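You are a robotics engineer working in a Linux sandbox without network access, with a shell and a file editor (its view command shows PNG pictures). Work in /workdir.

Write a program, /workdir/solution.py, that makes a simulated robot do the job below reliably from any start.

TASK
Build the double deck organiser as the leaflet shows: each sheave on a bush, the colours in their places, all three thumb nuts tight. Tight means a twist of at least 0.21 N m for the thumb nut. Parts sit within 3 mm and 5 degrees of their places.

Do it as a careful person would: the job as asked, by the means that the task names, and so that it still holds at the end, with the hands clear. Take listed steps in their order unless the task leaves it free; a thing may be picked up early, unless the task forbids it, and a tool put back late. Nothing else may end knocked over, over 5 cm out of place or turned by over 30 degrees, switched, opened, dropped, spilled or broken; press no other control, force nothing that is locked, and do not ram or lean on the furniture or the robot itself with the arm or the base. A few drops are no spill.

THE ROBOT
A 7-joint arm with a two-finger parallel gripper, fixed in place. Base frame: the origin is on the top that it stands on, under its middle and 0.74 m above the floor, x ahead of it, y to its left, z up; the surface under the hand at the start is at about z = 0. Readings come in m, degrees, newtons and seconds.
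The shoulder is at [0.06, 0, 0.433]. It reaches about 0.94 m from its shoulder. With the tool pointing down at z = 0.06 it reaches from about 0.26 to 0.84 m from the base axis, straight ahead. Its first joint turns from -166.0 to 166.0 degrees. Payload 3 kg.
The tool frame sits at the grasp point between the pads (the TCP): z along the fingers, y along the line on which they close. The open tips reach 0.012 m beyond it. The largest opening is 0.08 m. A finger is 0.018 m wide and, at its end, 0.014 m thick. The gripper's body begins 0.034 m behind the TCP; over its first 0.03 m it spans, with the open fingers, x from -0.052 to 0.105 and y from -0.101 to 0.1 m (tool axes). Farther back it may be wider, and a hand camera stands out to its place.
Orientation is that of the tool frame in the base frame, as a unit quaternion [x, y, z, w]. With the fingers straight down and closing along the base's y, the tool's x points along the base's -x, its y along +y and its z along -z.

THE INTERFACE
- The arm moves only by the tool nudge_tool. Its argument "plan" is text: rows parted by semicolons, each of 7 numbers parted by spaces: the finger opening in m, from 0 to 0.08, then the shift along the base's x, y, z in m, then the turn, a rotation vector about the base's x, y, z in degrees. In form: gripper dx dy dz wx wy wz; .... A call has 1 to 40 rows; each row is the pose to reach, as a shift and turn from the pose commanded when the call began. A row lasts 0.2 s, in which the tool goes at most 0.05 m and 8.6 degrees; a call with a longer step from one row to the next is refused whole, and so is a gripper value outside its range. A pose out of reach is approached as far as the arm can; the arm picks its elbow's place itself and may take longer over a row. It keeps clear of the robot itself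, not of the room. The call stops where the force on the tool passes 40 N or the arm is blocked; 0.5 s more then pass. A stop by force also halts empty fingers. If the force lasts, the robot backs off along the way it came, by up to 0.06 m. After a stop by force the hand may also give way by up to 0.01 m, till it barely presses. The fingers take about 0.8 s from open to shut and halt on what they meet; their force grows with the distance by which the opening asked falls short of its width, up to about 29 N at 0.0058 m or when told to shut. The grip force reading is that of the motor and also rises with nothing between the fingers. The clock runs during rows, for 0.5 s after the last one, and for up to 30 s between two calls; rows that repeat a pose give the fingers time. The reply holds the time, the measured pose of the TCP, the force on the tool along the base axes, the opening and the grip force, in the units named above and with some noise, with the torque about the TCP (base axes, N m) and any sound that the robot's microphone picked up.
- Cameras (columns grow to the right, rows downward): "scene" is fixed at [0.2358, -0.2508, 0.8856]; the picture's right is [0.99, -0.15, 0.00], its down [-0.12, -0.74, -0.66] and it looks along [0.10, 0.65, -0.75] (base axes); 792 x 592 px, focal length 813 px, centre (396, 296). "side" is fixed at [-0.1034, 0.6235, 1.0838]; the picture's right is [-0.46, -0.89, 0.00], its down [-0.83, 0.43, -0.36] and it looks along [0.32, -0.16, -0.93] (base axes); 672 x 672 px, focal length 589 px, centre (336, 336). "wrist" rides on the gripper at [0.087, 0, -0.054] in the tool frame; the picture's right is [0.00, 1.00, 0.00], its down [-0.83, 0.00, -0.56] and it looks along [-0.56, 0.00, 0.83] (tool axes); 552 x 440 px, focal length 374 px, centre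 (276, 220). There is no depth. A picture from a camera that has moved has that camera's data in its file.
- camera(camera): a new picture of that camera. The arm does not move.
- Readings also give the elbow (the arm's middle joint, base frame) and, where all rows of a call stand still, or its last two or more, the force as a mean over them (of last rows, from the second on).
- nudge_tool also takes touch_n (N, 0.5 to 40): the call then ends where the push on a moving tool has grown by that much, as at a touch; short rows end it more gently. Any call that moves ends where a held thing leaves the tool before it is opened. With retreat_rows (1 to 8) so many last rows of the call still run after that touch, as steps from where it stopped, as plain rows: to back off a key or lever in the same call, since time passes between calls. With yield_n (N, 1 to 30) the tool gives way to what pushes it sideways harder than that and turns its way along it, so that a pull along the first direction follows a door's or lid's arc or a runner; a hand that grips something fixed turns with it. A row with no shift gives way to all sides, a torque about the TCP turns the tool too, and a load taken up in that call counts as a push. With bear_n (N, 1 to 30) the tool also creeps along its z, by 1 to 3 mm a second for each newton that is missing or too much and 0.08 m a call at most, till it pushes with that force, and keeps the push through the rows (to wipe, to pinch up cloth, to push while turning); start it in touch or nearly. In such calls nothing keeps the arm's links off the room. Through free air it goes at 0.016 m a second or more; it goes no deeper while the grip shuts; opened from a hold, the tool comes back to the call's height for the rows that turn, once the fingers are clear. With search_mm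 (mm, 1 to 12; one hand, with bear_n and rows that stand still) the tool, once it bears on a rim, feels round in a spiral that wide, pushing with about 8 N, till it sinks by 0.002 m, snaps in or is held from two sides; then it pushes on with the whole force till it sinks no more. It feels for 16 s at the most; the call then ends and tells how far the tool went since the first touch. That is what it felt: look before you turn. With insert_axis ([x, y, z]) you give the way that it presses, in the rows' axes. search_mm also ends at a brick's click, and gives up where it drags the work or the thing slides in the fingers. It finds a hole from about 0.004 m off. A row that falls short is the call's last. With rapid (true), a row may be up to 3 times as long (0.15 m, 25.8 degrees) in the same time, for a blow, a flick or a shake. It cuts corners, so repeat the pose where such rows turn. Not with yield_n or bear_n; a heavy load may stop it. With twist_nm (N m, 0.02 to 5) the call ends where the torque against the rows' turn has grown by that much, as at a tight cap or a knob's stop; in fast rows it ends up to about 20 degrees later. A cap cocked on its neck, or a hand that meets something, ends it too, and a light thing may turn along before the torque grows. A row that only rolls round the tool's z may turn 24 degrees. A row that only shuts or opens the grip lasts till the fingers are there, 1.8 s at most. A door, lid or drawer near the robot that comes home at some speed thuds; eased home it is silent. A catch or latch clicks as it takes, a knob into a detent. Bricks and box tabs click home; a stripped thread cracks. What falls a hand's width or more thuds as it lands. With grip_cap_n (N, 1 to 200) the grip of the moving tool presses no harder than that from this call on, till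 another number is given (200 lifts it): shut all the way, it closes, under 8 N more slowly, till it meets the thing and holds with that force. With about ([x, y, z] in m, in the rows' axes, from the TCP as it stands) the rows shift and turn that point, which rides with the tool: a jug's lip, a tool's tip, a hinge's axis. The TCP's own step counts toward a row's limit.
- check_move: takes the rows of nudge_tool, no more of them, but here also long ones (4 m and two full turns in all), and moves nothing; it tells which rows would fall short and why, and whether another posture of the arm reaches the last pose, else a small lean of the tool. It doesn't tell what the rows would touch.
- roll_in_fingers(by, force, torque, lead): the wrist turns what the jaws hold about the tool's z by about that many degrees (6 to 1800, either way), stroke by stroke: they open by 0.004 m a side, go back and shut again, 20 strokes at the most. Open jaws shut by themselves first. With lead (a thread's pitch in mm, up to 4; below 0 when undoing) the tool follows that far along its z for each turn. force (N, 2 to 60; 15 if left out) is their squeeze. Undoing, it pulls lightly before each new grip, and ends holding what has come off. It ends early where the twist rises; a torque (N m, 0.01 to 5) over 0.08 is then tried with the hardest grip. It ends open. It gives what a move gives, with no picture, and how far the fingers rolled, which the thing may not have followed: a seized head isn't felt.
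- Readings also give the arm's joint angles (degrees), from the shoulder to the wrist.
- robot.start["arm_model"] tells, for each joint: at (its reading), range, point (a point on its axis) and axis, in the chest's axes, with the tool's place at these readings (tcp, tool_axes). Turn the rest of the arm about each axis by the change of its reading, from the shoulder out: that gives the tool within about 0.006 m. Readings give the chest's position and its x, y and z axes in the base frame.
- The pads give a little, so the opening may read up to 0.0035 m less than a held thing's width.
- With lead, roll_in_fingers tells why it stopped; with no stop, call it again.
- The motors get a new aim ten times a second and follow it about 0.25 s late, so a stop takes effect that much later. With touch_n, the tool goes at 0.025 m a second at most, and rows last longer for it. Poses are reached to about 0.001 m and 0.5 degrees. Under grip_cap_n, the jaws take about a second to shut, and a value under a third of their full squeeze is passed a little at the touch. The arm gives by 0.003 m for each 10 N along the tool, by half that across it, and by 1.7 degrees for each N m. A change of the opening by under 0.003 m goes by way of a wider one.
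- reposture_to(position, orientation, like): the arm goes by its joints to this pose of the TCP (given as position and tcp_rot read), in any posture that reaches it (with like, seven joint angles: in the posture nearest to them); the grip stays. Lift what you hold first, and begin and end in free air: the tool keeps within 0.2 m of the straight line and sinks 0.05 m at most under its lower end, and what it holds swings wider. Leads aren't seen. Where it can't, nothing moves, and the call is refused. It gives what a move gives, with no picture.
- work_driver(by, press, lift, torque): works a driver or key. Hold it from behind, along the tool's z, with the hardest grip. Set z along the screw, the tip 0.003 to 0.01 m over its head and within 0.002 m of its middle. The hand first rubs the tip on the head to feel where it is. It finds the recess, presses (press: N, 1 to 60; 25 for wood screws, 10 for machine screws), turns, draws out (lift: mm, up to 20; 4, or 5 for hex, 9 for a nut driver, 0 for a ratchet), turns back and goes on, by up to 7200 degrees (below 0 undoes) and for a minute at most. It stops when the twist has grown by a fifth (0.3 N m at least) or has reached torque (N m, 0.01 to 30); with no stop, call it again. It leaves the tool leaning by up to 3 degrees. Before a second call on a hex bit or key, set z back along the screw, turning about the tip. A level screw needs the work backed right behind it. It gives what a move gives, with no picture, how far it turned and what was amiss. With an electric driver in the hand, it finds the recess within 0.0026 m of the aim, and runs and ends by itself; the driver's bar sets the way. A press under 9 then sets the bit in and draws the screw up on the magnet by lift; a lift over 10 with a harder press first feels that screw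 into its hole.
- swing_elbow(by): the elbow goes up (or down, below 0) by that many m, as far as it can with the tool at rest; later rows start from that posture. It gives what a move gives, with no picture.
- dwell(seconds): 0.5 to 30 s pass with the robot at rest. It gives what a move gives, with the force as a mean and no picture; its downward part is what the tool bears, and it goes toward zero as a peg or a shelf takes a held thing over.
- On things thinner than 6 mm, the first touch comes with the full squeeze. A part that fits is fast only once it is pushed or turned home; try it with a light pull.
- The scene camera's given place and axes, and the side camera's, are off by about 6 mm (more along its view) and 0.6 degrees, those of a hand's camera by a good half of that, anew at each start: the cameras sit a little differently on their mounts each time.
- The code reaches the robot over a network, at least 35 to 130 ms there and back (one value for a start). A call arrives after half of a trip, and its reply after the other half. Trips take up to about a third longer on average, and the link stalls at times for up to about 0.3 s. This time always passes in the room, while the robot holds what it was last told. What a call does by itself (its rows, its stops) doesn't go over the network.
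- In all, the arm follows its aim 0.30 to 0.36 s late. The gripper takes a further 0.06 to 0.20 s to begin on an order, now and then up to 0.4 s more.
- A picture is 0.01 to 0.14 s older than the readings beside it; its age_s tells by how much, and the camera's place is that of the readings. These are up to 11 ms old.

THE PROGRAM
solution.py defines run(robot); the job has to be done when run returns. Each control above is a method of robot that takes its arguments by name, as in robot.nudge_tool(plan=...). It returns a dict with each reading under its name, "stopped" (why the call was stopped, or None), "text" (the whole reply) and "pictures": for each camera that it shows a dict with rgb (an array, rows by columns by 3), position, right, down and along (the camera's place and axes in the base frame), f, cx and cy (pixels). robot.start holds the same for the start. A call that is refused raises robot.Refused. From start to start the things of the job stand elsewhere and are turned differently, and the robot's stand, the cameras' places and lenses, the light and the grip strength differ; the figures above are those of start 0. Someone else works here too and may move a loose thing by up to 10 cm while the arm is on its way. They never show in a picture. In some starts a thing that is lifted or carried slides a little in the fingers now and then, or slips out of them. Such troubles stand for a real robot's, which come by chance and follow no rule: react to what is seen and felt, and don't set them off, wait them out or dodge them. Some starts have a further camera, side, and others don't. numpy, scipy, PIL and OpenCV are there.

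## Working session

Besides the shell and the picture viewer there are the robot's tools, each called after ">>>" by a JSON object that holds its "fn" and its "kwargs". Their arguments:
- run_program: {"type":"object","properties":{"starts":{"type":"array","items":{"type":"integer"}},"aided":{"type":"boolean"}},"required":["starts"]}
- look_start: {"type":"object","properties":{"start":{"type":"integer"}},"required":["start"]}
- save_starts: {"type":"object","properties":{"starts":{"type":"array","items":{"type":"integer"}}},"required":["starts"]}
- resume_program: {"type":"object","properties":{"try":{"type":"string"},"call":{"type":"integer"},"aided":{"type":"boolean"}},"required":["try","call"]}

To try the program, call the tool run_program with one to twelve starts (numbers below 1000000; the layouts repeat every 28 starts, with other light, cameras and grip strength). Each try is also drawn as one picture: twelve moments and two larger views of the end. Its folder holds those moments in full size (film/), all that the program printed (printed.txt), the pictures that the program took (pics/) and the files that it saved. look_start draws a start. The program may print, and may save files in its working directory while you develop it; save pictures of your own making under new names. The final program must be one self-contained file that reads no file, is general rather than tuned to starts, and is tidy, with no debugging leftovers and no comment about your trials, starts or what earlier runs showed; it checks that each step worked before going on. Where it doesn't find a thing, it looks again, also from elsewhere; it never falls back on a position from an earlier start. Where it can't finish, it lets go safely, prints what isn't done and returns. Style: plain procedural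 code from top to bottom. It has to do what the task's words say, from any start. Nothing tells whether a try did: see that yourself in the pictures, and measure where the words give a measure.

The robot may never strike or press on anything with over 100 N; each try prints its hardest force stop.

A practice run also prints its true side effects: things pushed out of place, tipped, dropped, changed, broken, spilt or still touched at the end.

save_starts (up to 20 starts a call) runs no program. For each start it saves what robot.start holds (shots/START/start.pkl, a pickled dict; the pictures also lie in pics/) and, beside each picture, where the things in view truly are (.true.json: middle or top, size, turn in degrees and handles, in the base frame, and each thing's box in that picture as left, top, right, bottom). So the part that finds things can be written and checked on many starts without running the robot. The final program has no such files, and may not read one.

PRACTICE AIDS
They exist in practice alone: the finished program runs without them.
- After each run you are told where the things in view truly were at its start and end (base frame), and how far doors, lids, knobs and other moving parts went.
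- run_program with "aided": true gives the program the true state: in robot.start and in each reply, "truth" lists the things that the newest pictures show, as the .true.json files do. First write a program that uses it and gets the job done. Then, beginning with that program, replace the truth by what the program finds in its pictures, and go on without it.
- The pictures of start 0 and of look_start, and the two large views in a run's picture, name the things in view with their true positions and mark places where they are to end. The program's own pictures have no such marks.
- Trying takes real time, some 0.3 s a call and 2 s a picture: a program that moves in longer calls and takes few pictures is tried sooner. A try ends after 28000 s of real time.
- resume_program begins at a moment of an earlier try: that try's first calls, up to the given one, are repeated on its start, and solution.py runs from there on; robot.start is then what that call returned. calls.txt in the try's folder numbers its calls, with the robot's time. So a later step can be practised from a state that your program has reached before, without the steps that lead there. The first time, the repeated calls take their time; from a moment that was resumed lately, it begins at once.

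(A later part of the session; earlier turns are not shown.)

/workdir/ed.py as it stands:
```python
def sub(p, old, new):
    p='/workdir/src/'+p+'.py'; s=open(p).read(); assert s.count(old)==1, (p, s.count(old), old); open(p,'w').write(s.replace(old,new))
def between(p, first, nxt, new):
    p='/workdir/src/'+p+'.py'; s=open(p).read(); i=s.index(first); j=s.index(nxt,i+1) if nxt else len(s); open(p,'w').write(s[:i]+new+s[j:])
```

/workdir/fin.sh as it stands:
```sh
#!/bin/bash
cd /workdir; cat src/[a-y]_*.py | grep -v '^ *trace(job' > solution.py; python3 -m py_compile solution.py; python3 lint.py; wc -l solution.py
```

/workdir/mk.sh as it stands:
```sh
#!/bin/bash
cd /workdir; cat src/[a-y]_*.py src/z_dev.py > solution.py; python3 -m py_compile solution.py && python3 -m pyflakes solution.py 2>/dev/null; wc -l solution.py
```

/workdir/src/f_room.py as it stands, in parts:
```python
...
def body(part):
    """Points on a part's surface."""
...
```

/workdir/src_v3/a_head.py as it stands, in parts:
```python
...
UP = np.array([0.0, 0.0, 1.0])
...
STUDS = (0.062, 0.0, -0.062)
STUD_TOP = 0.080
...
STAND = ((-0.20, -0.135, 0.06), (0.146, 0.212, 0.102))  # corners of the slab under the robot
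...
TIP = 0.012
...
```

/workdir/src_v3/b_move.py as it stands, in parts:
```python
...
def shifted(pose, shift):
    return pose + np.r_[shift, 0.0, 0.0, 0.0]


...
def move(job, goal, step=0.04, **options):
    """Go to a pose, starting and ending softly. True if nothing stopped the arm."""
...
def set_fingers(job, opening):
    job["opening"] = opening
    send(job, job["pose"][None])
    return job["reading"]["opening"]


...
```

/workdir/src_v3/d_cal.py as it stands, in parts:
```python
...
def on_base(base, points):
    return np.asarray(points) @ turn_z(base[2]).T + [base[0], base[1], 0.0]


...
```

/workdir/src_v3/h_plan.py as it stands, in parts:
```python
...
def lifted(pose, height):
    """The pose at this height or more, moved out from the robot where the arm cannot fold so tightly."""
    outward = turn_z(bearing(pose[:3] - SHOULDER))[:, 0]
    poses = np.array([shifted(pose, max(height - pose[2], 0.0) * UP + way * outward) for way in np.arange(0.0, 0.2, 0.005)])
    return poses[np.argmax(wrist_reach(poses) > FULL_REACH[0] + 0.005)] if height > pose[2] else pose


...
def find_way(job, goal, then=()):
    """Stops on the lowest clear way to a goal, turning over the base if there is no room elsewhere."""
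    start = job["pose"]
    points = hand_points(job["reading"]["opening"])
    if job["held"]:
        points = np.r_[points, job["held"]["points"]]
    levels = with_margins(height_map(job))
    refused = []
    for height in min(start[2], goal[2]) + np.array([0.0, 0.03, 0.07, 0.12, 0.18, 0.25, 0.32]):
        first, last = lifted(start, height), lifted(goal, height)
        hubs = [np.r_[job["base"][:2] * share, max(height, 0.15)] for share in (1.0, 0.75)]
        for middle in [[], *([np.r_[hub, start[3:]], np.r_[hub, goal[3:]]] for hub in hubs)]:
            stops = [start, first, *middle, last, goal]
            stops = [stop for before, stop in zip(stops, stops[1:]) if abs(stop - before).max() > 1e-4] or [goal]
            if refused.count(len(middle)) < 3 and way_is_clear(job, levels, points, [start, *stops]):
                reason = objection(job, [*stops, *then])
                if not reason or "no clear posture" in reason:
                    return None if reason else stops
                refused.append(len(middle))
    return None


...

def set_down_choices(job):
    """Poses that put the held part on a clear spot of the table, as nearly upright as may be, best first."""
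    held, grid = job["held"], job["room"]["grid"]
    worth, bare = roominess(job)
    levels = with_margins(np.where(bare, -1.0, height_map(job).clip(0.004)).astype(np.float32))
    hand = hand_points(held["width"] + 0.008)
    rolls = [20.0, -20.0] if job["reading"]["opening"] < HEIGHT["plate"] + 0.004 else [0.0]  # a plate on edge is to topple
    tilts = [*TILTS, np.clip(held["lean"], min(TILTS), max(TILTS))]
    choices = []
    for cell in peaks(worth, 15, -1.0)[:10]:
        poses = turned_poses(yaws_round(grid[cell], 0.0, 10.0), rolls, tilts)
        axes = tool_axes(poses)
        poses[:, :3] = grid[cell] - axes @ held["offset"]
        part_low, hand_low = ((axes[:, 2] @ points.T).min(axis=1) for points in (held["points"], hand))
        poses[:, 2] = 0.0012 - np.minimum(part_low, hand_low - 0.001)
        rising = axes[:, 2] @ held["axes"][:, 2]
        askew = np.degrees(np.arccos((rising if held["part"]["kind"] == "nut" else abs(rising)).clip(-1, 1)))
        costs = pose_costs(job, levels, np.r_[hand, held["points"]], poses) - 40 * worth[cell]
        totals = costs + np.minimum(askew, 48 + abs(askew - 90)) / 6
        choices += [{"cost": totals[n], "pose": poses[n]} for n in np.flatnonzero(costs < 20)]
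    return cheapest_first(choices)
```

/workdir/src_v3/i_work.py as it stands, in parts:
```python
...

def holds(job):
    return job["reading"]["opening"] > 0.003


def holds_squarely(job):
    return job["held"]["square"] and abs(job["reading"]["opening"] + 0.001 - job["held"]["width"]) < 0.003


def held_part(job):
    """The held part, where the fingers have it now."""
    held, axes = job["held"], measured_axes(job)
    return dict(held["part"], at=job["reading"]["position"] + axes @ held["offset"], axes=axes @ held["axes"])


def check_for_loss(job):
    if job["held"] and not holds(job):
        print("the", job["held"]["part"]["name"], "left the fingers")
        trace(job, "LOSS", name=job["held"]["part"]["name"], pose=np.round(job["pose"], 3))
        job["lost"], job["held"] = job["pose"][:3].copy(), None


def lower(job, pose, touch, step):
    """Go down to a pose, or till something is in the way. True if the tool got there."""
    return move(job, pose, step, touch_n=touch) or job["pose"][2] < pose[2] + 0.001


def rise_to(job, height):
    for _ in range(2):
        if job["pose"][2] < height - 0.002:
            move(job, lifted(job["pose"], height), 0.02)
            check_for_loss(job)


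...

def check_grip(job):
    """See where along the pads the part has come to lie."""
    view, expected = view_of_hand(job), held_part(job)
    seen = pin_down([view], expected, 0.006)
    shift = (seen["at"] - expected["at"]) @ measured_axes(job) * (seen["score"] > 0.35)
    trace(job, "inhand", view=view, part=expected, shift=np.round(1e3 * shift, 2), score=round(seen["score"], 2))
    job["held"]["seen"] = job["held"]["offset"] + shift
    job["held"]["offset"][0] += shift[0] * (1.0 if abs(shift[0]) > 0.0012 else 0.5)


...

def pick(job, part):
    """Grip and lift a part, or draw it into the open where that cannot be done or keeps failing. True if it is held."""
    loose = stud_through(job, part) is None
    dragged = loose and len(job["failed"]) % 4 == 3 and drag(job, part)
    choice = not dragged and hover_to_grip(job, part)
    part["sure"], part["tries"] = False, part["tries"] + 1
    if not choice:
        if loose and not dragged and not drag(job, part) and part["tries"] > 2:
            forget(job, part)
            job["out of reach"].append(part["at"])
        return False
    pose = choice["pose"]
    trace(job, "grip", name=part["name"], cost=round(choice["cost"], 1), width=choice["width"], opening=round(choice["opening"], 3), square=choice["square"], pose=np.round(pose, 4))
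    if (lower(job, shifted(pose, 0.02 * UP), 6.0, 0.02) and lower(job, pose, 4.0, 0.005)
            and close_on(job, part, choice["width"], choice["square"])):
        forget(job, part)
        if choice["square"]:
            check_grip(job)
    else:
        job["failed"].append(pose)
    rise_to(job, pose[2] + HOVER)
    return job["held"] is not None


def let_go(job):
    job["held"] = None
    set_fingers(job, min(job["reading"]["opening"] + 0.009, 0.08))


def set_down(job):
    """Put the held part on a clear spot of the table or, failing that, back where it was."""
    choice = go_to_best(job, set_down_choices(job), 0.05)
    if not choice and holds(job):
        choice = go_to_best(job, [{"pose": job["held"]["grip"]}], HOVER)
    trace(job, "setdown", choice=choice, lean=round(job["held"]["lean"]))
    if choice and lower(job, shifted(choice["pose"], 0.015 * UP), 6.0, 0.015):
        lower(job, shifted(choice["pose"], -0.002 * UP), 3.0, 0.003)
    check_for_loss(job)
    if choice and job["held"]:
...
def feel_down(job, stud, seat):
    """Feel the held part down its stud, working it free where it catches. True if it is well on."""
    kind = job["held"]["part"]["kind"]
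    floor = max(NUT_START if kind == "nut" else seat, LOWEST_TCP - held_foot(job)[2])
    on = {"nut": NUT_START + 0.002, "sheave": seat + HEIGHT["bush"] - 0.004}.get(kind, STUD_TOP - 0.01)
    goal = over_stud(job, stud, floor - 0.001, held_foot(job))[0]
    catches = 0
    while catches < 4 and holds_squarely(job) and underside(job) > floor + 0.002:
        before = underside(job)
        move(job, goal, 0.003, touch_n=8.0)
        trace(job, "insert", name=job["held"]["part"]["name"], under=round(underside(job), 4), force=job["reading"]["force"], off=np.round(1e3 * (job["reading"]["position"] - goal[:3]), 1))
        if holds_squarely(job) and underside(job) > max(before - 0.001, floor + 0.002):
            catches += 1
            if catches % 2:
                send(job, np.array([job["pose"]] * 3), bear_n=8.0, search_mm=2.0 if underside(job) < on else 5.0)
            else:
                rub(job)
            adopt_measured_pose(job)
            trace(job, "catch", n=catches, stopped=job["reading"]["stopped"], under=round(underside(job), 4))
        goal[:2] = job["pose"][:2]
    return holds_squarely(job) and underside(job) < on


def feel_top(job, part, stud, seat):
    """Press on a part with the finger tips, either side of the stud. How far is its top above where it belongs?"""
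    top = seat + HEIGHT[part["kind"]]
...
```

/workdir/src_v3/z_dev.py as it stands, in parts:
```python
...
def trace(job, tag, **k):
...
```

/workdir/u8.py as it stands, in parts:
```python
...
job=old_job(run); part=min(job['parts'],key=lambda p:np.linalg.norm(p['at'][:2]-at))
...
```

```bash
cd /workdir; cat > /tmp/e.py <<'EOF'
import sys; sys.path.insert(0,'/workdir')
from ed import *
sub("i_work",'''def holds(job):
    return job["reading"]["opening"] > 0.003
''','''def grips_stud(job):
    """Whether the fingers have shut on a bare stud, as they do when a part slides down it."""
    tips = job["reading"]["position"] - TIP * UP
    off = min(np.hypot(*(on_base(job["base"], [stud, 0, 0]) - tips)[:2]) for stud in STUDS)
    return job["reading"]["opening"] < 0.011 and off < 0.015 and tips[2] < STUD_TOP + 0.002


def holds(job):
    return job["reading"]["opening"] > 0.003 and not grips_stud(job)
''')
between("i_work","def check_for_loss","def lower",'''def let_go(job):
    job["held"] = None
    set_fingers(job, min(job["reading"]["opening"] + 0.009, 0.08))


def check_for_loss(job, stuck=False):
    if job["held"] and (stuck or not holds(job)):
        print("the", job["held"]["part"]["name"], "is stuck" if stuck else "left the fingers")
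        trace(job, "LOSS", name=job["held"]["part"]["name"], pose=np.round(job["pose"], 3), stuck=stuck)
        job["lost"] = job["pose"][:3].copy()
        let_go(job)


''')
sub("i_work",'''def let_go(job):
    job["held"] = None
    set_fingers(job, min(job["reading"]["opening"] + 0.009, 0.08))


def set_down''','''def set_down''')
sub("i_work",'''            move(job, lifted(job["pose"], height), 0.02)
            check_for_loss(job)
''','''            move(job, lifted(job["pose"], height), 0.02)
            check_for_loss(job, stuck="force" in (job["reading"]["stopped"] or ""))
''')
sub("i_work",'''def pick(job, part):''','''def draw_from_under_stand(job):
    """Take a held part that reaches under the rim of the robot's stand out sideways."""
    points = body(held_part(job))
    low, high = np.array(STAND) + [[-0.006], [0.006]]
    if ((points > low) & (points < high))[:, :2].all(axis=1).any() and points[:, 2].max() < low[2]:
        ways = np.r_[np.diag(high - points.min(axis=0))[:2], np.diag(low - points.max(axis=0))[:2]]
        for shift in (min(0.02, low[2] - points[:, 2].max()) * UP, min(ways, key=np.linalg.norm)):
            move(job, shifted(job["pose"], shift), 0.005, touch_n=5.0)


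def pick(job, part):''')
sub("i_work",'''            check_grip(job)
    else:''','''            check_grip(job)
        draw_from_under_stand(job)
    else:''')
sub("i_work",'''        goal[:2] = job["pose"][:2]
    return holds_squarely(job)''','''        goal[:2] = job["pose"][:2]
    if grips_stud(job):
        print("the", kind, "slid from the fingers onto its stud")
        let_go(job)
        return True
    return holds_squarely(job)''')
sub("i_work",'''    if job["held"]:
        set_down(job)
    rise_to(job, 0.2)''','''    if job["held"]:
        set_down(job)
    if job["held"]:
        lower(job, shifted(job["pose"], -job["pose"][2] * UP), 3.0, 0.005)
        let_go(job)
    rise_to(job, 0.2)''')
EOF
python3 /tmp/e.py; ./fin.sh; grep -h -o 'stopped[^,]*' runs/034_start2*/calls.txt | sort | uniq -c | sort -rn | head; cat runs/03[0-3]*/log.txt | grep -o 'el [0-9.]* [a-zA-Z].*' | cut -d' ' -f3- | sed 's/[0-9.]\+/N/g' | cut -c1-170| sort | uniq -c | sort -rn | head -20
```

```text
unused top []
long []
words []
2057 solution.py
    690 stopped in row N: TOUCH 
     78 the twist at the wrist rose to the torque asked for 
     78 stopped in row N: the torque grew by the amount asked; the commanded pose is now the measured one 
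     28 stopped in row N: the held thing left the tool; the commanded pose is now the measured one 
     11 stopped in row N: it sank and bears again, or is held from two sides; the commanded pose is now the measured one 
      7 stopped in row N: the force on the tool passed its limit at N N (the readings are from after the stop); the commanded pose is now the measured one 
      6 stopped in row N: the arm was blocked (forearm on something outside); the commanded pose is now the measured one 
      4 stopped in row N: the held thing left the tool; the commanded pose is now the measured one heard=thud 
      3 stopped in row N: the arm was blocked; the commanded pose is now the measured one 
```

```bash
cd /workdir; grep -n -B2 'passed its limit\|was blocked' runs/03[1-3]*/log.txt | cut -c1-230 | head -50; grep -c 'passed its limit' runs/030*/log.txt
```

```text
runs/031_start82/log.txt-767-  1151 nudge 17  t2261/2594 [-0.2212, -0.2627, 0.1262] F[-0.4, 0.6, -0.5] o0.0799 j3 5 j7 -140 el 0.71  
runs/031_start82/log.txt-768-  1154 nudge 13  t2264/2597 [-0.2127, -0.2281, 0.126] F[0.6, -1.7, -0.5] o0.0799 j3 -1 j7 -100 el 0.71  
runs/031_start82/log.txt:769:  1157 nudge 12  t2266/2599 [-0.2067, -0.2367, 0.1263] F[-3.6, -6.5, 3.3] o0.0799 j3 -1 j7 -87 el 0.71 stopped in row 6: the force on the tool passed its limit at 48 N (the readings are from after the 
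runs/031_start82/log.txt-770-#185 inspect name=bush n=2 exp=(-0.1867,-0.2534,0.0097 t54 s0.51 err[-550  122  -20] T0) seen=-
runs/031_start82/log.txt:771:  1159 nudge 2  t2270/2604 [-0.2069, -0.2374, 0.1274] F[0.1, 0.0, 0.6] o0.0799 j3 -2 j7 -87 el 0.71 stopped in row 2: the force on the tool passed its limit at 40 N (the readings are from after the sto
runs/031_start82/log.txt:772:  1161 nudge 16  t2272/2606 [-0.2073, -0.2354, 0.1317] F[-1.4, -1.1, -3.1] o0.0799 j3 -2 j7 -88 el 0.72 stopped in row 3: the force on the tool passed its limit at 40 N (the readings are from after the
--
runs/031_start82/log.txt-783-  1172 check  row 5, 6 (row 5: joint 2, 7 at its end (1 is at the shoulder); short by 0.017 m and 31.0 degrees; another posture of the arm reaches the last pose)
runs/031_start82/log.txt-784-  1173 check  row 10, 11, 13, 14 (row 10: joint 7 at its end (1 is at the shoulder); short by 0.0 m and 28.0 degrees; another posture of the arm reaches the last pose)
runs/031_start82/log.txt:785:  1175 nudge 20  t2275/2622 [-0.205, -0.2397, 0.1329] F[-1.1, -0.2, -0.5] o0.0799 j3 -4 j7 -85 el 0.72 stopped in row 5: the force on the tool passed its limit at 40 N (the readings are from after the 
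runs/031_start82/log.txt:786:  1177 nudge 2  t2276/2623 [-0.2055, -0.2391, 0.134] F[0.3, 0.3, -0.6] o0.0799 j3 -4 j7 -85 el 0.72 stopped in row 2: the force on the tool passed its limit at 40 N (the readings are from after the sto
--
runs/033_start112/log.txt-468-  536 nudge 16  t1097/1267 [0.3031, 0.7162, 0.1023] F[-0.3, -0.1, -0.7] o0.0802 j3 55 j7 -97 el 0.42  
runs/033_start112/log.txt-469-#119 grip name=nut cost=34.8 width=0.028 opening=0.08 square=False pose=[  0.3029   0.7154   0.0176 253.5605  -0.      50.    ]
runs/033_start112/log.txt:470:  537 nudge 5 {'touch_n': 6.0} t1100/1270 [0.3008, 0.72, 0.0471] F[0.1, -0.2, -0.9] o0.0802 j3 49 j7 -89 el 0.40 stopped in row 5: the arm was blocked (forearm on something outside); the commanded pos
--
runs/033_start112/log.txt-483-  556 nudge 16  t1169/1328 [0.3043, 0.7162, 0.1032] F[0.1, 1.4, -0.1] o0.0802 j3 56 j7 -104 el 0.41  
runs/033_start112/log.txt-484-#121 grip name=nut cost=39.2 width=0.028 opening=0.08 square=False pose=[  0.3041   0.7169   0.0176 256.8807  -0.      50.    ]
runs/033_start112/log.txt:485:  557 nudge 5 {'touch_n': 6.0} t1172/1330 [0.3012, 0.7194, 0.0577] F[0.5, 0.2, -0.5] o0.0802 j3 51 j7 -96 el 0.39 stopped in row 4: the arm was blocked (forearm on something outside); the commanded po
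runs/030_start10/log.txt:2
runs/030_start20/log.txt:0
runs/030_start22/log.txt:0
runs/030_start23/log.txt:0
runs/030_start26/log.txt:0
runs/030_start9/log.txt:1
```

```bash
cd /workdir; cat src/c_pic.py src/e_parts.py src/g_tumble.py; cat src/z_drop.py src/z_short.py mkd.sh sd.sh
```

```text
# ---------------------------------------------------------------- pictures

def picture_edges(rgb):
    """Edges of a picture as doubled directions, in two channels."""
    level = cv2.GaussianBlur(np.log(rgb.astype(np.float32) + 25.0), (0, 0), 1.0)
    dx, dy = (cv2.Sobel(level, -1, n, 1 - n, scale=1 / 8) for n in (1, 0))
    xx, yy, xy = ((a * b).sum(axis=2) for a, b in ((dx, dx), (dy, dy), (dx, dy)))
    return np.dstack([xx - yy, 2 * xy]) / (xx + yy + 0.003)[..., None]


def take_view(job):
    """A wrist picture with the tool's pose; the lower corners show only the fingers."""
    picture = job["robot"].camera(camera="wrist")["pictures"]["wrist"]
    axes = np.column_stack([picture["right"], picture["down"], picture["along"]])
    rgb = np.ascontiguousarray(picture["rgb"])
    height, width = rgb.shape[:2]
    rows, columns = np.mgrid[:height, :width]
    gap = 0.27 * width * job["reading"]["opening"] / 0.08 - 0.05 * width
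    fingers = (rows > 0.70 * height) & (abs(columns - picture["cx"]) > gap)
    view = {"rgb": rgb, "f": picture["f"], "centre": np.array([picture["cx"], picture["cy"]]),
            "tcp": np.array(job["reading"]["position"]), "free": ~fingers, "edges": picture_edges(rgb),
            "tool": Rotation.from_matrix(axes @ CAMERA_AXES.T).as_matrix()}
    return place_camera(view, job["mount"])


def place_camera(view, mount):
    """Set the camera's place and axes from the tool's pose and the mount's error."""
    view["eye"] = view["tcp"] + view["tool"] @ (CAMERA_IN_TOOL + mount[:3])
    view["axes"] = view["tool"] @ CAMERA_AXES @ cv2.Rodrigues(np.array(mount[3:6]))[0]
    return view


def project(view, points):
    local = (points - view["eye"]) @ view["axes"]
    return view["centre"] + view["f"] * local[..., :2] / np.maximum(local[..., 2:], 1e-4)


def rays(view, pixels):
    local = np.column_stack([(pixels - view["centre"]) / view["f"], np.ones(len(pixels))])
    return local @ view["axes"].T / np.linalg.norm(local, axis=1)[:, None]


def sample(image, pixels):
    """Values of an image at a two-dimensional array of pixels; zero outside it."""
    pixels = np.clip(pixels, -9.0, 9999.0).astype(np.float32)
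    return cv2.remap(image.astype(np.float32, copy=False), pixels, None, cv2.INTER_LINEAR)


def level_grid(centre, half, cell, height, yaw=0.0):
    """Points of a level grid, rows along its y and columns along its x."""
    counts = np.round(np.broadcast_to(half, 2) / cell)
    x, y = np.meshgrid(*(np.arange(-n, n + 1) * cell for n in counts))
    return np.dstack([x, y, np.zeros_like(x)]) @ turn_z(yaw).T + [centre[0], centre[1], height]


def from_above(view, grid):
    """The picture laid onto a grid, and where on the grid it shows anything."""
    pixels = project(view, grid)
    return sample(view["rgb"], pixels), sample(view["free"], pixels) > 0.99


def redness(rgb):
    return (rgb[..., 0] - rgb[..., 1]) / (rgb[..., 0] + rgb[..., 1] + 20.0)


def box_mean(image, half, cell):
    size = tuple(2 * int(round(h / cell)) + 1 for h in half)
    return cv2.blur(image, size, borderType=cv2.BORDER_CONSTANT), size[0] * size[1]


def band_mean(image, inner, outer, cell):
    (a, small), (b, large) = box_mean(image, inner, cell), box_mean(image, outer, cell)
    return (b * large - a * small) / (large - small)


def spot_base(view, centre, half, yaws, cell):
    """Best match for a dark bed in a wooden frame: (score, x, y, yaw)."""
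    best = (-1.0, 0.0, 0.0, 0.0)
    for yaw in yaws:
        grid = level_grid(centre, half, cell, 0.018, yaw)
        rgb, seen = from_above(view, grid)
        if not seen.any():
            continue
        grey = rgb.mean(axis=2)
        wood = np.clip((redness(rgb) - np.median(redness(rgb)[seen]).clip(0, 0.06) - 0.08) / 0.1, 0, 1) * seen
        dark = np.clip((0.75 - grey / np.percentile(grey[seen], 70)) / 0.25, 0, 1) * (1 - wood) * seen
        score = (band_mean(wood, (0.098, 0.027), (0.117, 0.037), cell)
                 * abs(box_mean(dark, (0.092, 0.021), cell)[0]) ** 0.5
                 * (1 - band_mean(np.maximum(wood, ~seen), (0.122, 0.043), (0.134, 0.055), cell)))
        row, column = np.unravel_index(score.argmax(), score.shape)
        best = max(best, (float(score[row, column]), *grid[row, column, :2], yaw))
    return best


# ---------------------------------------------------------------- finding the parts

def new_part(name, at, axes, score):
    """A loose part. It is sure only while it is known to stand level and untouched."""
    return {"kind": name.split()[-1], "name": name, "at": at, "axes": axes, "score": float(score),
            "tries": 0, "sure": False}


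def edge_field(views, grid):
    """Edges on a level grid, as doubled directions averaged over the views, and its colours."""
    cell = np.linalg.norm(grid[0, 1] - grid[0, 0])
    field, colour, count = np.zeros(grid.shape[:2], np.complex64), 0.0, 0.0
    for view in views:
        rgb, seen = from_above(view, grid)
        cells_per_pixel = (view["eye"][2] - grid[0, 0, 2]) / view["f"] / cell
        level = cv2.GaussianBlur(np.log(rgb + 25.0), (0, 0), 0.6 * max(cells_per_pixel, 1.0))
        dx, dy = (cv2.Sobel(level, -1, n, 1 - n, scale=max(cells_per_pixel, 1.0) / 8) for n in (1, 0))
        xx, yy, xy = (np.einsum("ijk,ijk->ij", a, b) for a, b in ((dx, dx), (dy, dy), (dx, dy)))
        seen = cv2.erode(seen.astype(np.uint8), np.ones((5, 5)))
        field += seen * (xx - yy + 2j * xy) / (xx + yy + 0.004)
        colour, count = colour + rgb * seen[..., None], count + seen.astype(np.float32)
    count = np.maximum(count, 1.0)
    return field / count, colour / count[..., None]


def circle(radius, count=72):
    """Points and normals of a circle, as complex numbers."""
    normals = np.exp(2j * np.pi * np.arange(count) / count)
    return radius * normals, normals


def rectangle(half_length, half_width):
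    along, across = np.linspace(-half_length, half_length, 48), np.linspace(-half_width, half_width, 24)
    points = np.r_[along + 1j * half_width, along - 1j * half_width, 1j * across + half_length, 1j * across - half_length]
    return points, np.r_[np.full(48, 1j), np.full(48, -1j), np.ones(24), -np.ones(24)]


def outline_score(field, cell, outline, yaw=0.0):
    """For each cell, how much of the outline, centred there, lies on edges that run its way."""
    turn = np.exp(1j * np.radians(yaw))
    points, normals = outline[0] * turn / cell, outline[1] * turn
    reach = int(abs(points).max()) + 2
    kernel = np.zeros((2 * reach + 1,) * 2, np.complex64)
    for right, down in ((0, 0), (0, 1), (1, 0), (1, 1)):
        x, y = np.floor(points.real) + right, np.floor(points.imag) + down
        share = (1 - abs(points.real - x)) * (1 - abs(points.imag - y)) / len(points)
        np.add.at(kernel, (y.astype(int) + reach, x.astype(int) + reach), share * normals ** 2)
    return sum(cv2.filter2D(np.ascontiguousarray(part(field)), -1, np.ascontiguousarray(part(kernel)),
                            borderType=cv2.BORDER_CONSTANT) for part in (np.real, np.imag))


def peaks(score, spacing, least):
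    """Rows and columns of the local maxima, best first."""
    rows, columns = np.nonzero((score == ndimage.maximum_filter(score, 2 * spacing + 1)) & (score > least))
    order = np.argsort(-score[rows, columns])
    return list(zip(rows[order], columns[order]))


def colour_at(colour, row, column, offsets):
    """Median colour at offsets, in cells, from a cell."""
    return np.median(sample(colour, np.dstack([column + offsets.real, row + offsets.imag]))[0], axis=0)


def sheave_colour(tone):
    """The name of a colour, given as a multiple of the table's."""
    hue = cv2.cvtColor((tone / tone.max()).astype(np.float32)[None, None], cv2.COLOR_RGB2HSV)[0, 0, 0]
    name = min(HUES, key=lambda colour: abs(wrap(hue - HUES[colour])))
    if tone.max() > (1.15 if name == "green" else 1.5) * tone.min():
        return name
    return "white" if tone.mean() > 1.0 else "black"


def summit(score, grid, row, column):
    """Place of a peak, finer than the grid."""
    shift = np.zeros(2)
    if 0 < row < len(score) - 1 and 0 < column < len(score.T) - 1:
        lines = np.array([score[row, column - 1:column + 2], score[row - 1:row + 2, column]])
        shift = steepest(lines, np.arange(-1.0, 2.0))[0]
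    return grid[row, column, :2] + shift * np.linalg.norm(grid[0, 1] - grid[0, 0])


def table_round(colour, row, column, offsets, reference):
    """The table's colour round a thing, and the share of its surroundings that is table."""
    ring = sample(colour, np.dstack([column + offsets.real, row + offsets.imag]))[0]
    alike = (np.linalg.norm(tint(ring) - reference, axis=1) < 0.16) & (ring.min(axis=1) > 15)
    return (np.percentile(ring[alike], 70, axis=0) if alike.any() else np.ones(3)), alike.mean()


def find_rings(views, centre, half, cell, reference):
    """Bushes, sheaves and nuts that lie flat on the table."""
    grid = level_grid(centre, half, cell, 0.0138)
    field, colour = edge_field(views, grid)
    found = []
    for kind, (radius, bore, height) in RINGS.items():
        rim, hole = (outline_score(field, cell, circle(r)).clip(0) for r in (radius - 0.0004, bore + 0.0002))
        score = np.sqrt(rim * hole)
        for row, column in peaks(score, int(radius / cell), 0.45):
            table, share = table_round(colour, row, column, circle((radius + 0.014) / cell)[0], reference)
            tone = (colour_at(colour, row, column, circle((radius + bore) / 2 / cell)[0]) + 1.0) / table
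            brass = tone[1] > 1.28 * tone[2]
            if share > 0.3 and (kind == "sheave" or brass == (kind == "bush")):
                found.append(new_part(sheave_colour(tone) + " sheave" if kind == "sheave" else kind,
                                      np.r_[summit(score, grid, row, column), height / 2], np.eye(3), score[row, column]))
    return found


def plate_outline():
    holes = [(circle(PLATE_HOLE, 24)[0] + x, circle(PLATE_HOLE, 24)[1]) for x in STUDS]
    return tuple(np.concatenate(both) for both in zip(rectangle(*PLATE[:2]), *holes))


def find_plates(views, centre, half, cell, reference, yaws=range(0, 180, 2)):
    """Plates that lie level, on the rack or on the table."""
    found = []
    for rest in (RACK_TOP, 0.0):
        grid = level_grid(centre, half, cell, rest + PLATE[2] - 0.0003)
        field, colour = edge_field(views, grid)
        scores = np.array([outline_score(field, cell, plate_outline(), yaw) for yaw in yaws])
        for row, column in peaks(scores.max(axis=0), int(0.02 / cell), 0.45):
            best = scores[:, row, column].argmax()
            turn = np.exp(1j * np.radians(yaws[best])) / cell
            table, share = table_round(colour, row, column, rectangle(0.11, 0.04)[0] * turn, reference)
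            tone = np.mean(colour_at(colour, row, column, rectangle(0.085, 0.012)[0] * turn) / table)
            if share > 0.15:
                found.append(new_part("middle plate" if tone > 0.85 else "cover plate",
                                      np.r_[summit(scores[best], grid, row, column), rest + PLATE[2] / 2],
                                      turn_z(yaws[best]), scores[best, row, column]))
    return found


def overlap(first, second):
    if first["kind"] == "plate":
        first, second = second, first
    offset = first["at"] - second["at"]
    if second["kind"] == "plate":
        return (abs(offset @ second["axes"])[:2] < (PLATE[0], PLATE[1] + 0.004)).all()
    return np.hypot(*offset[:2]) < 0.4 * (WIDTH[first["kind"]] + WIDTH[second["kind"]])


def sift_finds(job, found):
    """Keep the finds that lie on the open table; where two overlap, the clearer one."""
    kept = []
    for part in sorted(found, key=lambda p: -p["score"] - (p["kind"] == "plate")):
        from_base = abs((part["at"] - on_base(job["base"], [0, 0, 0])) @ turn_z(job["base"][2]))[:2]
        if (job["room"]["open"][cells(job["room"], part["at"])] and (from_base > WOOD[:2]).any()
                and (from_base < WORK_AREA).all() and not any(overlap(part, other) for other in kept)):
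            kept.append(part)
    return kept


# ---------------------------------------------------------------- parts in any pose

def edge_model(kind, upper, whole):
    """Points and tangents of the edges that a part shows to an eye over its x, z quarter.
    The eye is on its upper or under side; unless whole, only the edges of that face count."""
    top = HEIGHT[kind] / 2 - CHAMFERS[kind]
    flanks = np.zeros((0, 3))
    if kind == "plate":
        lines = [(*plate_outline(), top)]
    else:
        radius, bore, _ = RINGS[kind]
        near, far, face = top, -top, radius
        if kind == "nut":
            near, far, face = (top, COLLAR[1] - top, radius) if upper else (top - COLLAR[1], -top, COLLAR[0])
        lines = [(*circle(bore + 0.0002, 24 if whole else 72), top), (*circle(face - 0.0004, 18 if whole else 72), top)]
        if whole:
            rim, normals = circle(radius - 0.0004, 24)
            lines += [(rim, normals, near), (rim[normals.real > 0.1], normals[normals.real > 0.1], far)]
            sides = radius * np.exp(1j * np.radians((-90, 90, -30, 0, 30) if kind == "nut" else (-90, 90)))
            flanks = np.array([[side.real, side.imag, z] for side in sides for z in np.linspace(near, far, 6)[1:-1]])
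    points = [np.column_stack([places.real, places.imag, np.full(len(places), z)]) for places, _, z in lines]
    tangents = [np.column_stack([-normals.imag, normals.real, np.zeros(len(normals))]) for _, normals, _ in lines]
    return np.float32([np.concatenate([*points, flanks]), np.concatenate([*tangents, np.tile(UP, (len(flanks), 1))])])


def frames(z, toward):
    """Axes with these z's, and their x's as near to a direction as that allows."""
    y = np.cross(z, toward)
    y, z = (axis / (np.linalg.norm(axis, axis=-1, keepdims=True) + 1e-12) for axis in (y, z))
    return np.stack([np.cross(y, z), y, z], axis=-1)


def edge_match(view, kind, places, axes, whole):
    """For each pose of a part: how much of its edges lies on those of the picture, and how much is in it."""
    eye = view["eye"] - places
    upper = (eye * axes[..., 2]).sum(axis=1) > 0
    facing = frames(np.where(upper[:, None], axes[..., 2], -axes[..., 2]), axes[..., 0] if kind == "plate" else eye)
    to_camera = np.float32(facing.transpose(0, 2, 1) @ view["axes"])
    models = np.array([edge_model(kind, side, whole) for side in (False, True)])[upper.astype(int)]
    points, tangents = models[:, 0] @ to_camera - np.float32(eye @ view["axes"])[:, None], models[:, 1] @ to_camera
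    flat = points[..., :2] / points[..., 2:].clip(1e-4)
    u, v = np.moveaxis(tangents[..., :2] - flat * tangents[..., 2:], -1, 0)
    length = np.hypot(u, v) + 1e-6
    pixels = np.float32(view["centre"]) + np.float32(view["f"]) * flat
    seen, field = sample(view["free"], pixels), sample(view["edges"], pixels)
    if kind == "plate":  # seen edge on, it would fit any straight line
        seen = seen * (3 * (facing[..., 2] * eye).sum(axis=1) / np.linalg.norm(eye, axis=1) - 0.6).clip(0, 1)[:, None]
    along = (field[..., 0] * (v * v - u * u) - field[..., 1] * 2 * u * v) / length
    return (seen * along).sum(axis=1), (seen * length).sum(axis=1)


def pose_scores(views, kind, places, axes, whole=True):
    """For each pose of a part, how well these views bear it out: 1 at best."""
    scores = []
    for batch in np.array_split(np.arange(len(places)), 1 + len(places) // 4000):
        matched, seen = np.sum([edge_match(view, kind, places[batch], axes[batch], whole) for view in views], axis=0)
        scores.append(matched / seen.clip((110 if whole and kind == "plate" else 50) * min(len(views), 2)))
    return np.concatenate(scores)


def pin_down(views, part, reach):
    """The part where these views show it, at its height and within reach of where it was expected."""
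    turns = np.arange(-4, 5) * 0.6 if part["kind"] == "plate" else np.zeros(1)
    for half, step, turns in ((reach, reach / 10, turns), (reach / 8, reach / 32, turns / 6)):
        spots = level_grid(part["at"], half, step, part["at"][2]).reshape(-1, 3)
        places = np.tile(spots, (len(turns), 1))
        axes = np.repeat([turn_z(turn) @ part["axes"] for turn in turns], len(spots), axis=0)
        scores = pose_scores(views, part["kind"], places, axes, abs(part["axes"][2, 2]) < 0.9)
        part = dict(part, at=places[scores.argmax()], axes=axes[scores.argmax()], score=scores.max())
    return part


def without_long_edges(view, kind, target):
    """The view without the straight edges that are longer than a ring is wide."""
    reach = WIDTH[kind] * view["f"] / np.linalg.norm(view["eye"] - target)
    soft = cv2.GaussianBlur(view["edges"], (0, 0), 1.2)
    strength = np.linalg.norm(soft, axis=2)
    angle = np.arctan2(soft[..., 1], soft[..., 0]) / 2
    pixels = np.dstack(np.mgrid[:len(soft), :len(soft[0])][::-1])
    along = np.dstack([-np.sin(angle), np.cos(angle)])
    goes_on = [[(sample(soft, pixels + way * share * along) * soft).sum(axis=2) / (strength * (strength + 0.1) + 1e-6)
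                for share in (0.5, 1.0)] for way in (reach, -reach)]
    return dict(view, edges=view["edges"] * (1 - np.min(goes_on, axis=1).max(axis=0).clip(0, 1))[..., None])


def roundness(views, kind, spots):
    """How much edges of all directions gather round each spot, in the views that show it."""
    total, count = 0.0, 0.0
    for view in views:
        blur = 0.4 * WIDTH[kind] * view["f"] / np.linalg.norm(view["eye"] - spots.mean(axis=0))
        edges = view["edges"] * view["free"][..., None]
        mixed = (cv2.GaussianBlur(np.linalg.norm(edges, axis=2), (0, 0), blur)
                 - np.linalg.norm(cv2.GaussianBlur(edges, (0, 0), blur), axis=2))
        pixels = project(view, np.resize(spots, (len(spots) // 1000 + 1, 1000, 3)))
        seen = sample(view["free"], pixels) > 0.99
        total, count = total + seen * np.log(sample(mixed, pixels).clip(0.001)), count + seen
    return np.where(count > 1, total / count.clip(1), -9.0).ravel()[:len(spots)]


def rested(kind, places, axes):
    """The nearest poses in which a part rests on the bare table, on a face or on its rim."""
    on_rim = (abs(axes[:, 2, 2]) < 0.7) & (kind != "plate")
    heights = np.where(on_rim, WIDTH[kind], HEIGHT[kind]) / 2
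    z = axes[..., 2] * np.where(on_rim[:, None], 1 - UP, UP)
    return np.column_stack([places[:, :2], heights]), frames(z, axes[..., 0])


def best_poses(views, kind, places, axes, keep, resting):
    """Improve the best of these poses by ever smaller random steps: (places, axes, scores)."""
    chance = np.random.default_rng(0)
    soft = [dict(view, edges=cv2.GaussianBlur(view["edges"], (0, 0), 1.5)) for view in views]
    if resting:
        places, axes = rested(kind, places, axes)
    order = np.argsort(-pose_scores(soft, kind, places, axes))
    _, unlike = np.unique(np.column_stack([places / 0.01, 1.5 * axes[..., 2]])[order].round(), axis=0, return_index=True)
    places, axes = (values[order[np.sort(unlike)[:keep]]] for values in (places, axes))
    scale = (3, 1, 1, 1 / PLATE[1], 1 / PLATE[0], 1 / PLATE[0]) if kind == "plate" else (1, 1, 1, *[2 / WIDTH[kind]] * 3)
    for spread in 0.003 * 0.78 ** np.arange(14):
        steps = chance.normal(size=(len(places), 100, 6)) * (chance.random((len(places), 100, 6)) < 0.5) * scale * spread
        steps[:, 0] = 0.0
        places = (places[:, None] + steps[..., :3] @ axes.transpose(0, 2, 1)).reshape(-1, 3)
        axes = np.repeat(axes, 100, axis=0) @ Rotation.from_rotvec(steps[..., 3:].reshape(-1, 3)).as_matrix()
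        if resting:
            places, axes = rested(kind, places, axes)
        scores = pose_scores(soft if spread > 0.0012 else views, kind, places, axes)
        best = scores.reshape(-1, 100).argmax(axis=1) + np.arange(0, len(scores), 100)
        places, axes, scores = places[best], axes[best], scores[best]
    return places, axes, scores


def levelled(kind, axes):
    """The axes with a slight lean taken out, and z upward where both faces are alike."""
    z = axes[:, 2] * (1.0 if kind == "nut" else np.copysign(1.0, axes[2, 2]))
    slight = abs(z[2]) > np.cos(np.radians(1.5 if kind == "plate" else 7.0))
    return frames(z * UP if slight else z, axes[:, 0])


def scattered_poses(kind, spots, count, yaw, yaw_spread):
    """Random poses near these spots: (places, axes). A plate lies, or stands on edge, roughly along yaw."""
    chance = np.random.default_rng(1)
    places = spots[chance.integers(len(spots), size=count)] + chance.uniform(-0.002, 0.002, (count, 3))
    if kind == "plate":
        angles = chance.normal(size=(count, 3)) * (yaw_spread, 10, 40) + (yaw, 0, 0)
        angles[:, 1:] *= chance.random((count, 2)) ** (2, 1)
        angles[::4] = angles[::4] * (1, 0.5, 0.5) + (0, 0, 90)
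    else:
        angles = chance.uniform(0, 360, (count, 3)) * (1, 1, 0)
    return places, Rotation.from_euler("ZYX", angles, degrees=True).as_matrix()


def poses_on_holes(views, base, centre):
    """Poses that put two holes of a plate on holes in the pictures, or on studs: (places, axes)."""
    heights = np.arange(0.006, 0.095, 0.004)
    grids = np.array([level_grid(centre, 0.26, 0.001, height) for height in heights])
    score = np.array([outline_score(edge_field(views, grid)[0], 0.001, circle(PLATE_HOLE)) for grid in grids])
    summits = score == ndimage.maximum_filter(score, (3, 9, 9))
    holes = np.r_[grids[summits][np.argsort(-score[summits])[:300]],
                  on_base(base, np.array([[stud, 0.0, height] for stud in STUDS for height in heights[7:]]))]
    ways = holes[None] - holes[:, None]
    apart = np.linalg.norm(ways, axis=2)
    middles, along = [], []
    for pitches in (1, 2):
        first, second = np.nonzero((abs(apart - pitches * STUDS[0]) < 0.003) & (abs(ways[..., 2]) < apart / 2))
        middles.append(holes[first] + (pitches - 1) / 2 * ways[first, second])
        along.append(ways[first, second])
    middles, along = np.concatenate(middles), np.concatenate(along)
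    level = frames(np.cross(along, np.cross(UP, along)), along)
    axes = level[:, None] @ Rotation.from_rotvec(np.outer(np.arange(-56, 57, 8), [1, 0, 0]), degrees=True).as_matrix()
    return (middles[:, None] - PLATE[2] / 2 * axes[..., 2]).reshape(-1, 3), axes.reshape(-1, 3, 3)


def find_poses(views, name, places, axes):
    """Parts of this name that the views show near these poses, the likeliest first."""
    kind = name.split()[-1]
    found = [new_part(name, place, levelled(kind, turn), score * (1.15 if resting else 1.0))
             for resting in (True, False)
             for place, turn, score in zip(*best_poses(views, kind, places, axes, 10 + len(places) // 4000, resting))]
    return sorted(found, key=lambda part: -part["score"])


def tone_of(views, part):
    """A part's colour, as a multiple of the table's."""
    if part["kind"] == "plate":
        points = block((-0.085, -0.011, 0.0), (0.085, 0.011, 0.0), 0.022)
    else:
        points = drum(np.mean(RINGS[part["kind"]][:2]), 0.0, 0.0, 0.002)
    points = part["at"] + points @ part["axes"].T
    tones = []
    for view in views:
        pixels = project(view, points[None])
        seen = sample(view["free"], pixels) > 0.99
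        if seen.any() and view["table"].any():
            tones.append((sample(view["rgb"], pixels)[seen] + 1.0) / np.median(view["rgb"][view["table"]], axis=0))
    return np.median(np.concatenate(tones), axis=0) if tones else None


def has_its_colour(views, part):
    tone = tone_of(views, part)
    if tone is None:
        return True
    red, green, blue = tone
    return {"bush": green > 1.5 * blue and red > green,
            "nut": 0.85 * blue < green < 1.4 * blue and 0.85 * green < red < 2.0 * green,
            "middle plate": green > 0.4 and red < 1.9 * blue,
            "cover plate": green < 0.55 and red < 2.5 * blue,
            "white sheave": sheave_colour(tone / 0.7) == "white",
            "black sheave": sheave_colour(tone) == "black"}.get(part["name"], sheave_colour(tone) in part["name"])


# ---- dev only: deliberate drops
_PLAN = PLAN_HERE
_send, _bring_over, _put_on = send, bring_over, put_on
def send(job, poses, **options):
    if job.get("armed") is not None and job["held"] and len(poses) > 2:
        k = job["armed"]; job["armed"] -= len(poses)
        if k < len(poses):
            job["armed"] = None
            rows = plan_text(job, poses[:k + 3]).split(";")
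            rows = rows[:k] + [f"{min(job['held']['width'] + 0.008, 0.08):.4f} " + r.split(" ", 1)[1] for r in rows[k:]]
            job["reading"] = job["robot"].nudge_tool(plan=";".join(rows + rows[-1:] * 2))
            adopt_measured_pose(job); set_fingers(job, 0.0)
            trace(job, "DROP", at=np.round(job["pose"], 3), t=job["reading"]["clock"])
            return False
    return _send(job, poses, **options)
def bring_over(job, stud):
    rng = job.setdefault("rng", np.random.default_rng(int(1e5 * abs(job["base"][0] + job["base"][2]))))
    key = len(job["steps"]); first = key not in job.setdefault("carried", set()); job["carried"].add(key)
    if not (first and holds_squarely(job) and rng.random() < _PLAN[job["held"]["part"]["kind"]]): return _bring_over(job, stud)
    job["armed"] = int(rng.integers(1, 15))
    _bring_over(job, stud)
    if job["armed"] is not None and job["held"]:
        job["armed"] = 0; send(job, np.array([job["pose"]] * 3))
    job["armed"] = None
    return False


_fit = fit
def fit(job, name, stud, seat):
    return False
#!/bin/bash
cd /workdir; ./mk.sh >/dev/null; sed "s/PLAN_HERE/$1/" src/z_drop.py >> solution.py; python3 -m py_compile solution.py && wc -l solution.py
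#!/bin/bash
for d in "$@"; do echo "== $d"; grep "^#" $d/log.txt | grep -v " close \| inhand \| slide \| insert \| roll \| LOSS \| survey " | sed "s/np.float64//g; s/  */ /g; s/name=//; s/exp=([^)]*)//; s/choice=//; s/array//g; s/'//g; s/ plate//; s/cost: //; s/opening/o/; s/pose: //; s/\(place=[^)]*)\).*/\1/; s/width=[^ ]* //" | cut -c1-${W:-130}; done
```

```bash
cd /workdir; ./mk.sh; df -h . | tail -1
```

```text
2127 solution.py
/dev/vda        252G   13G   69G  16% /
```

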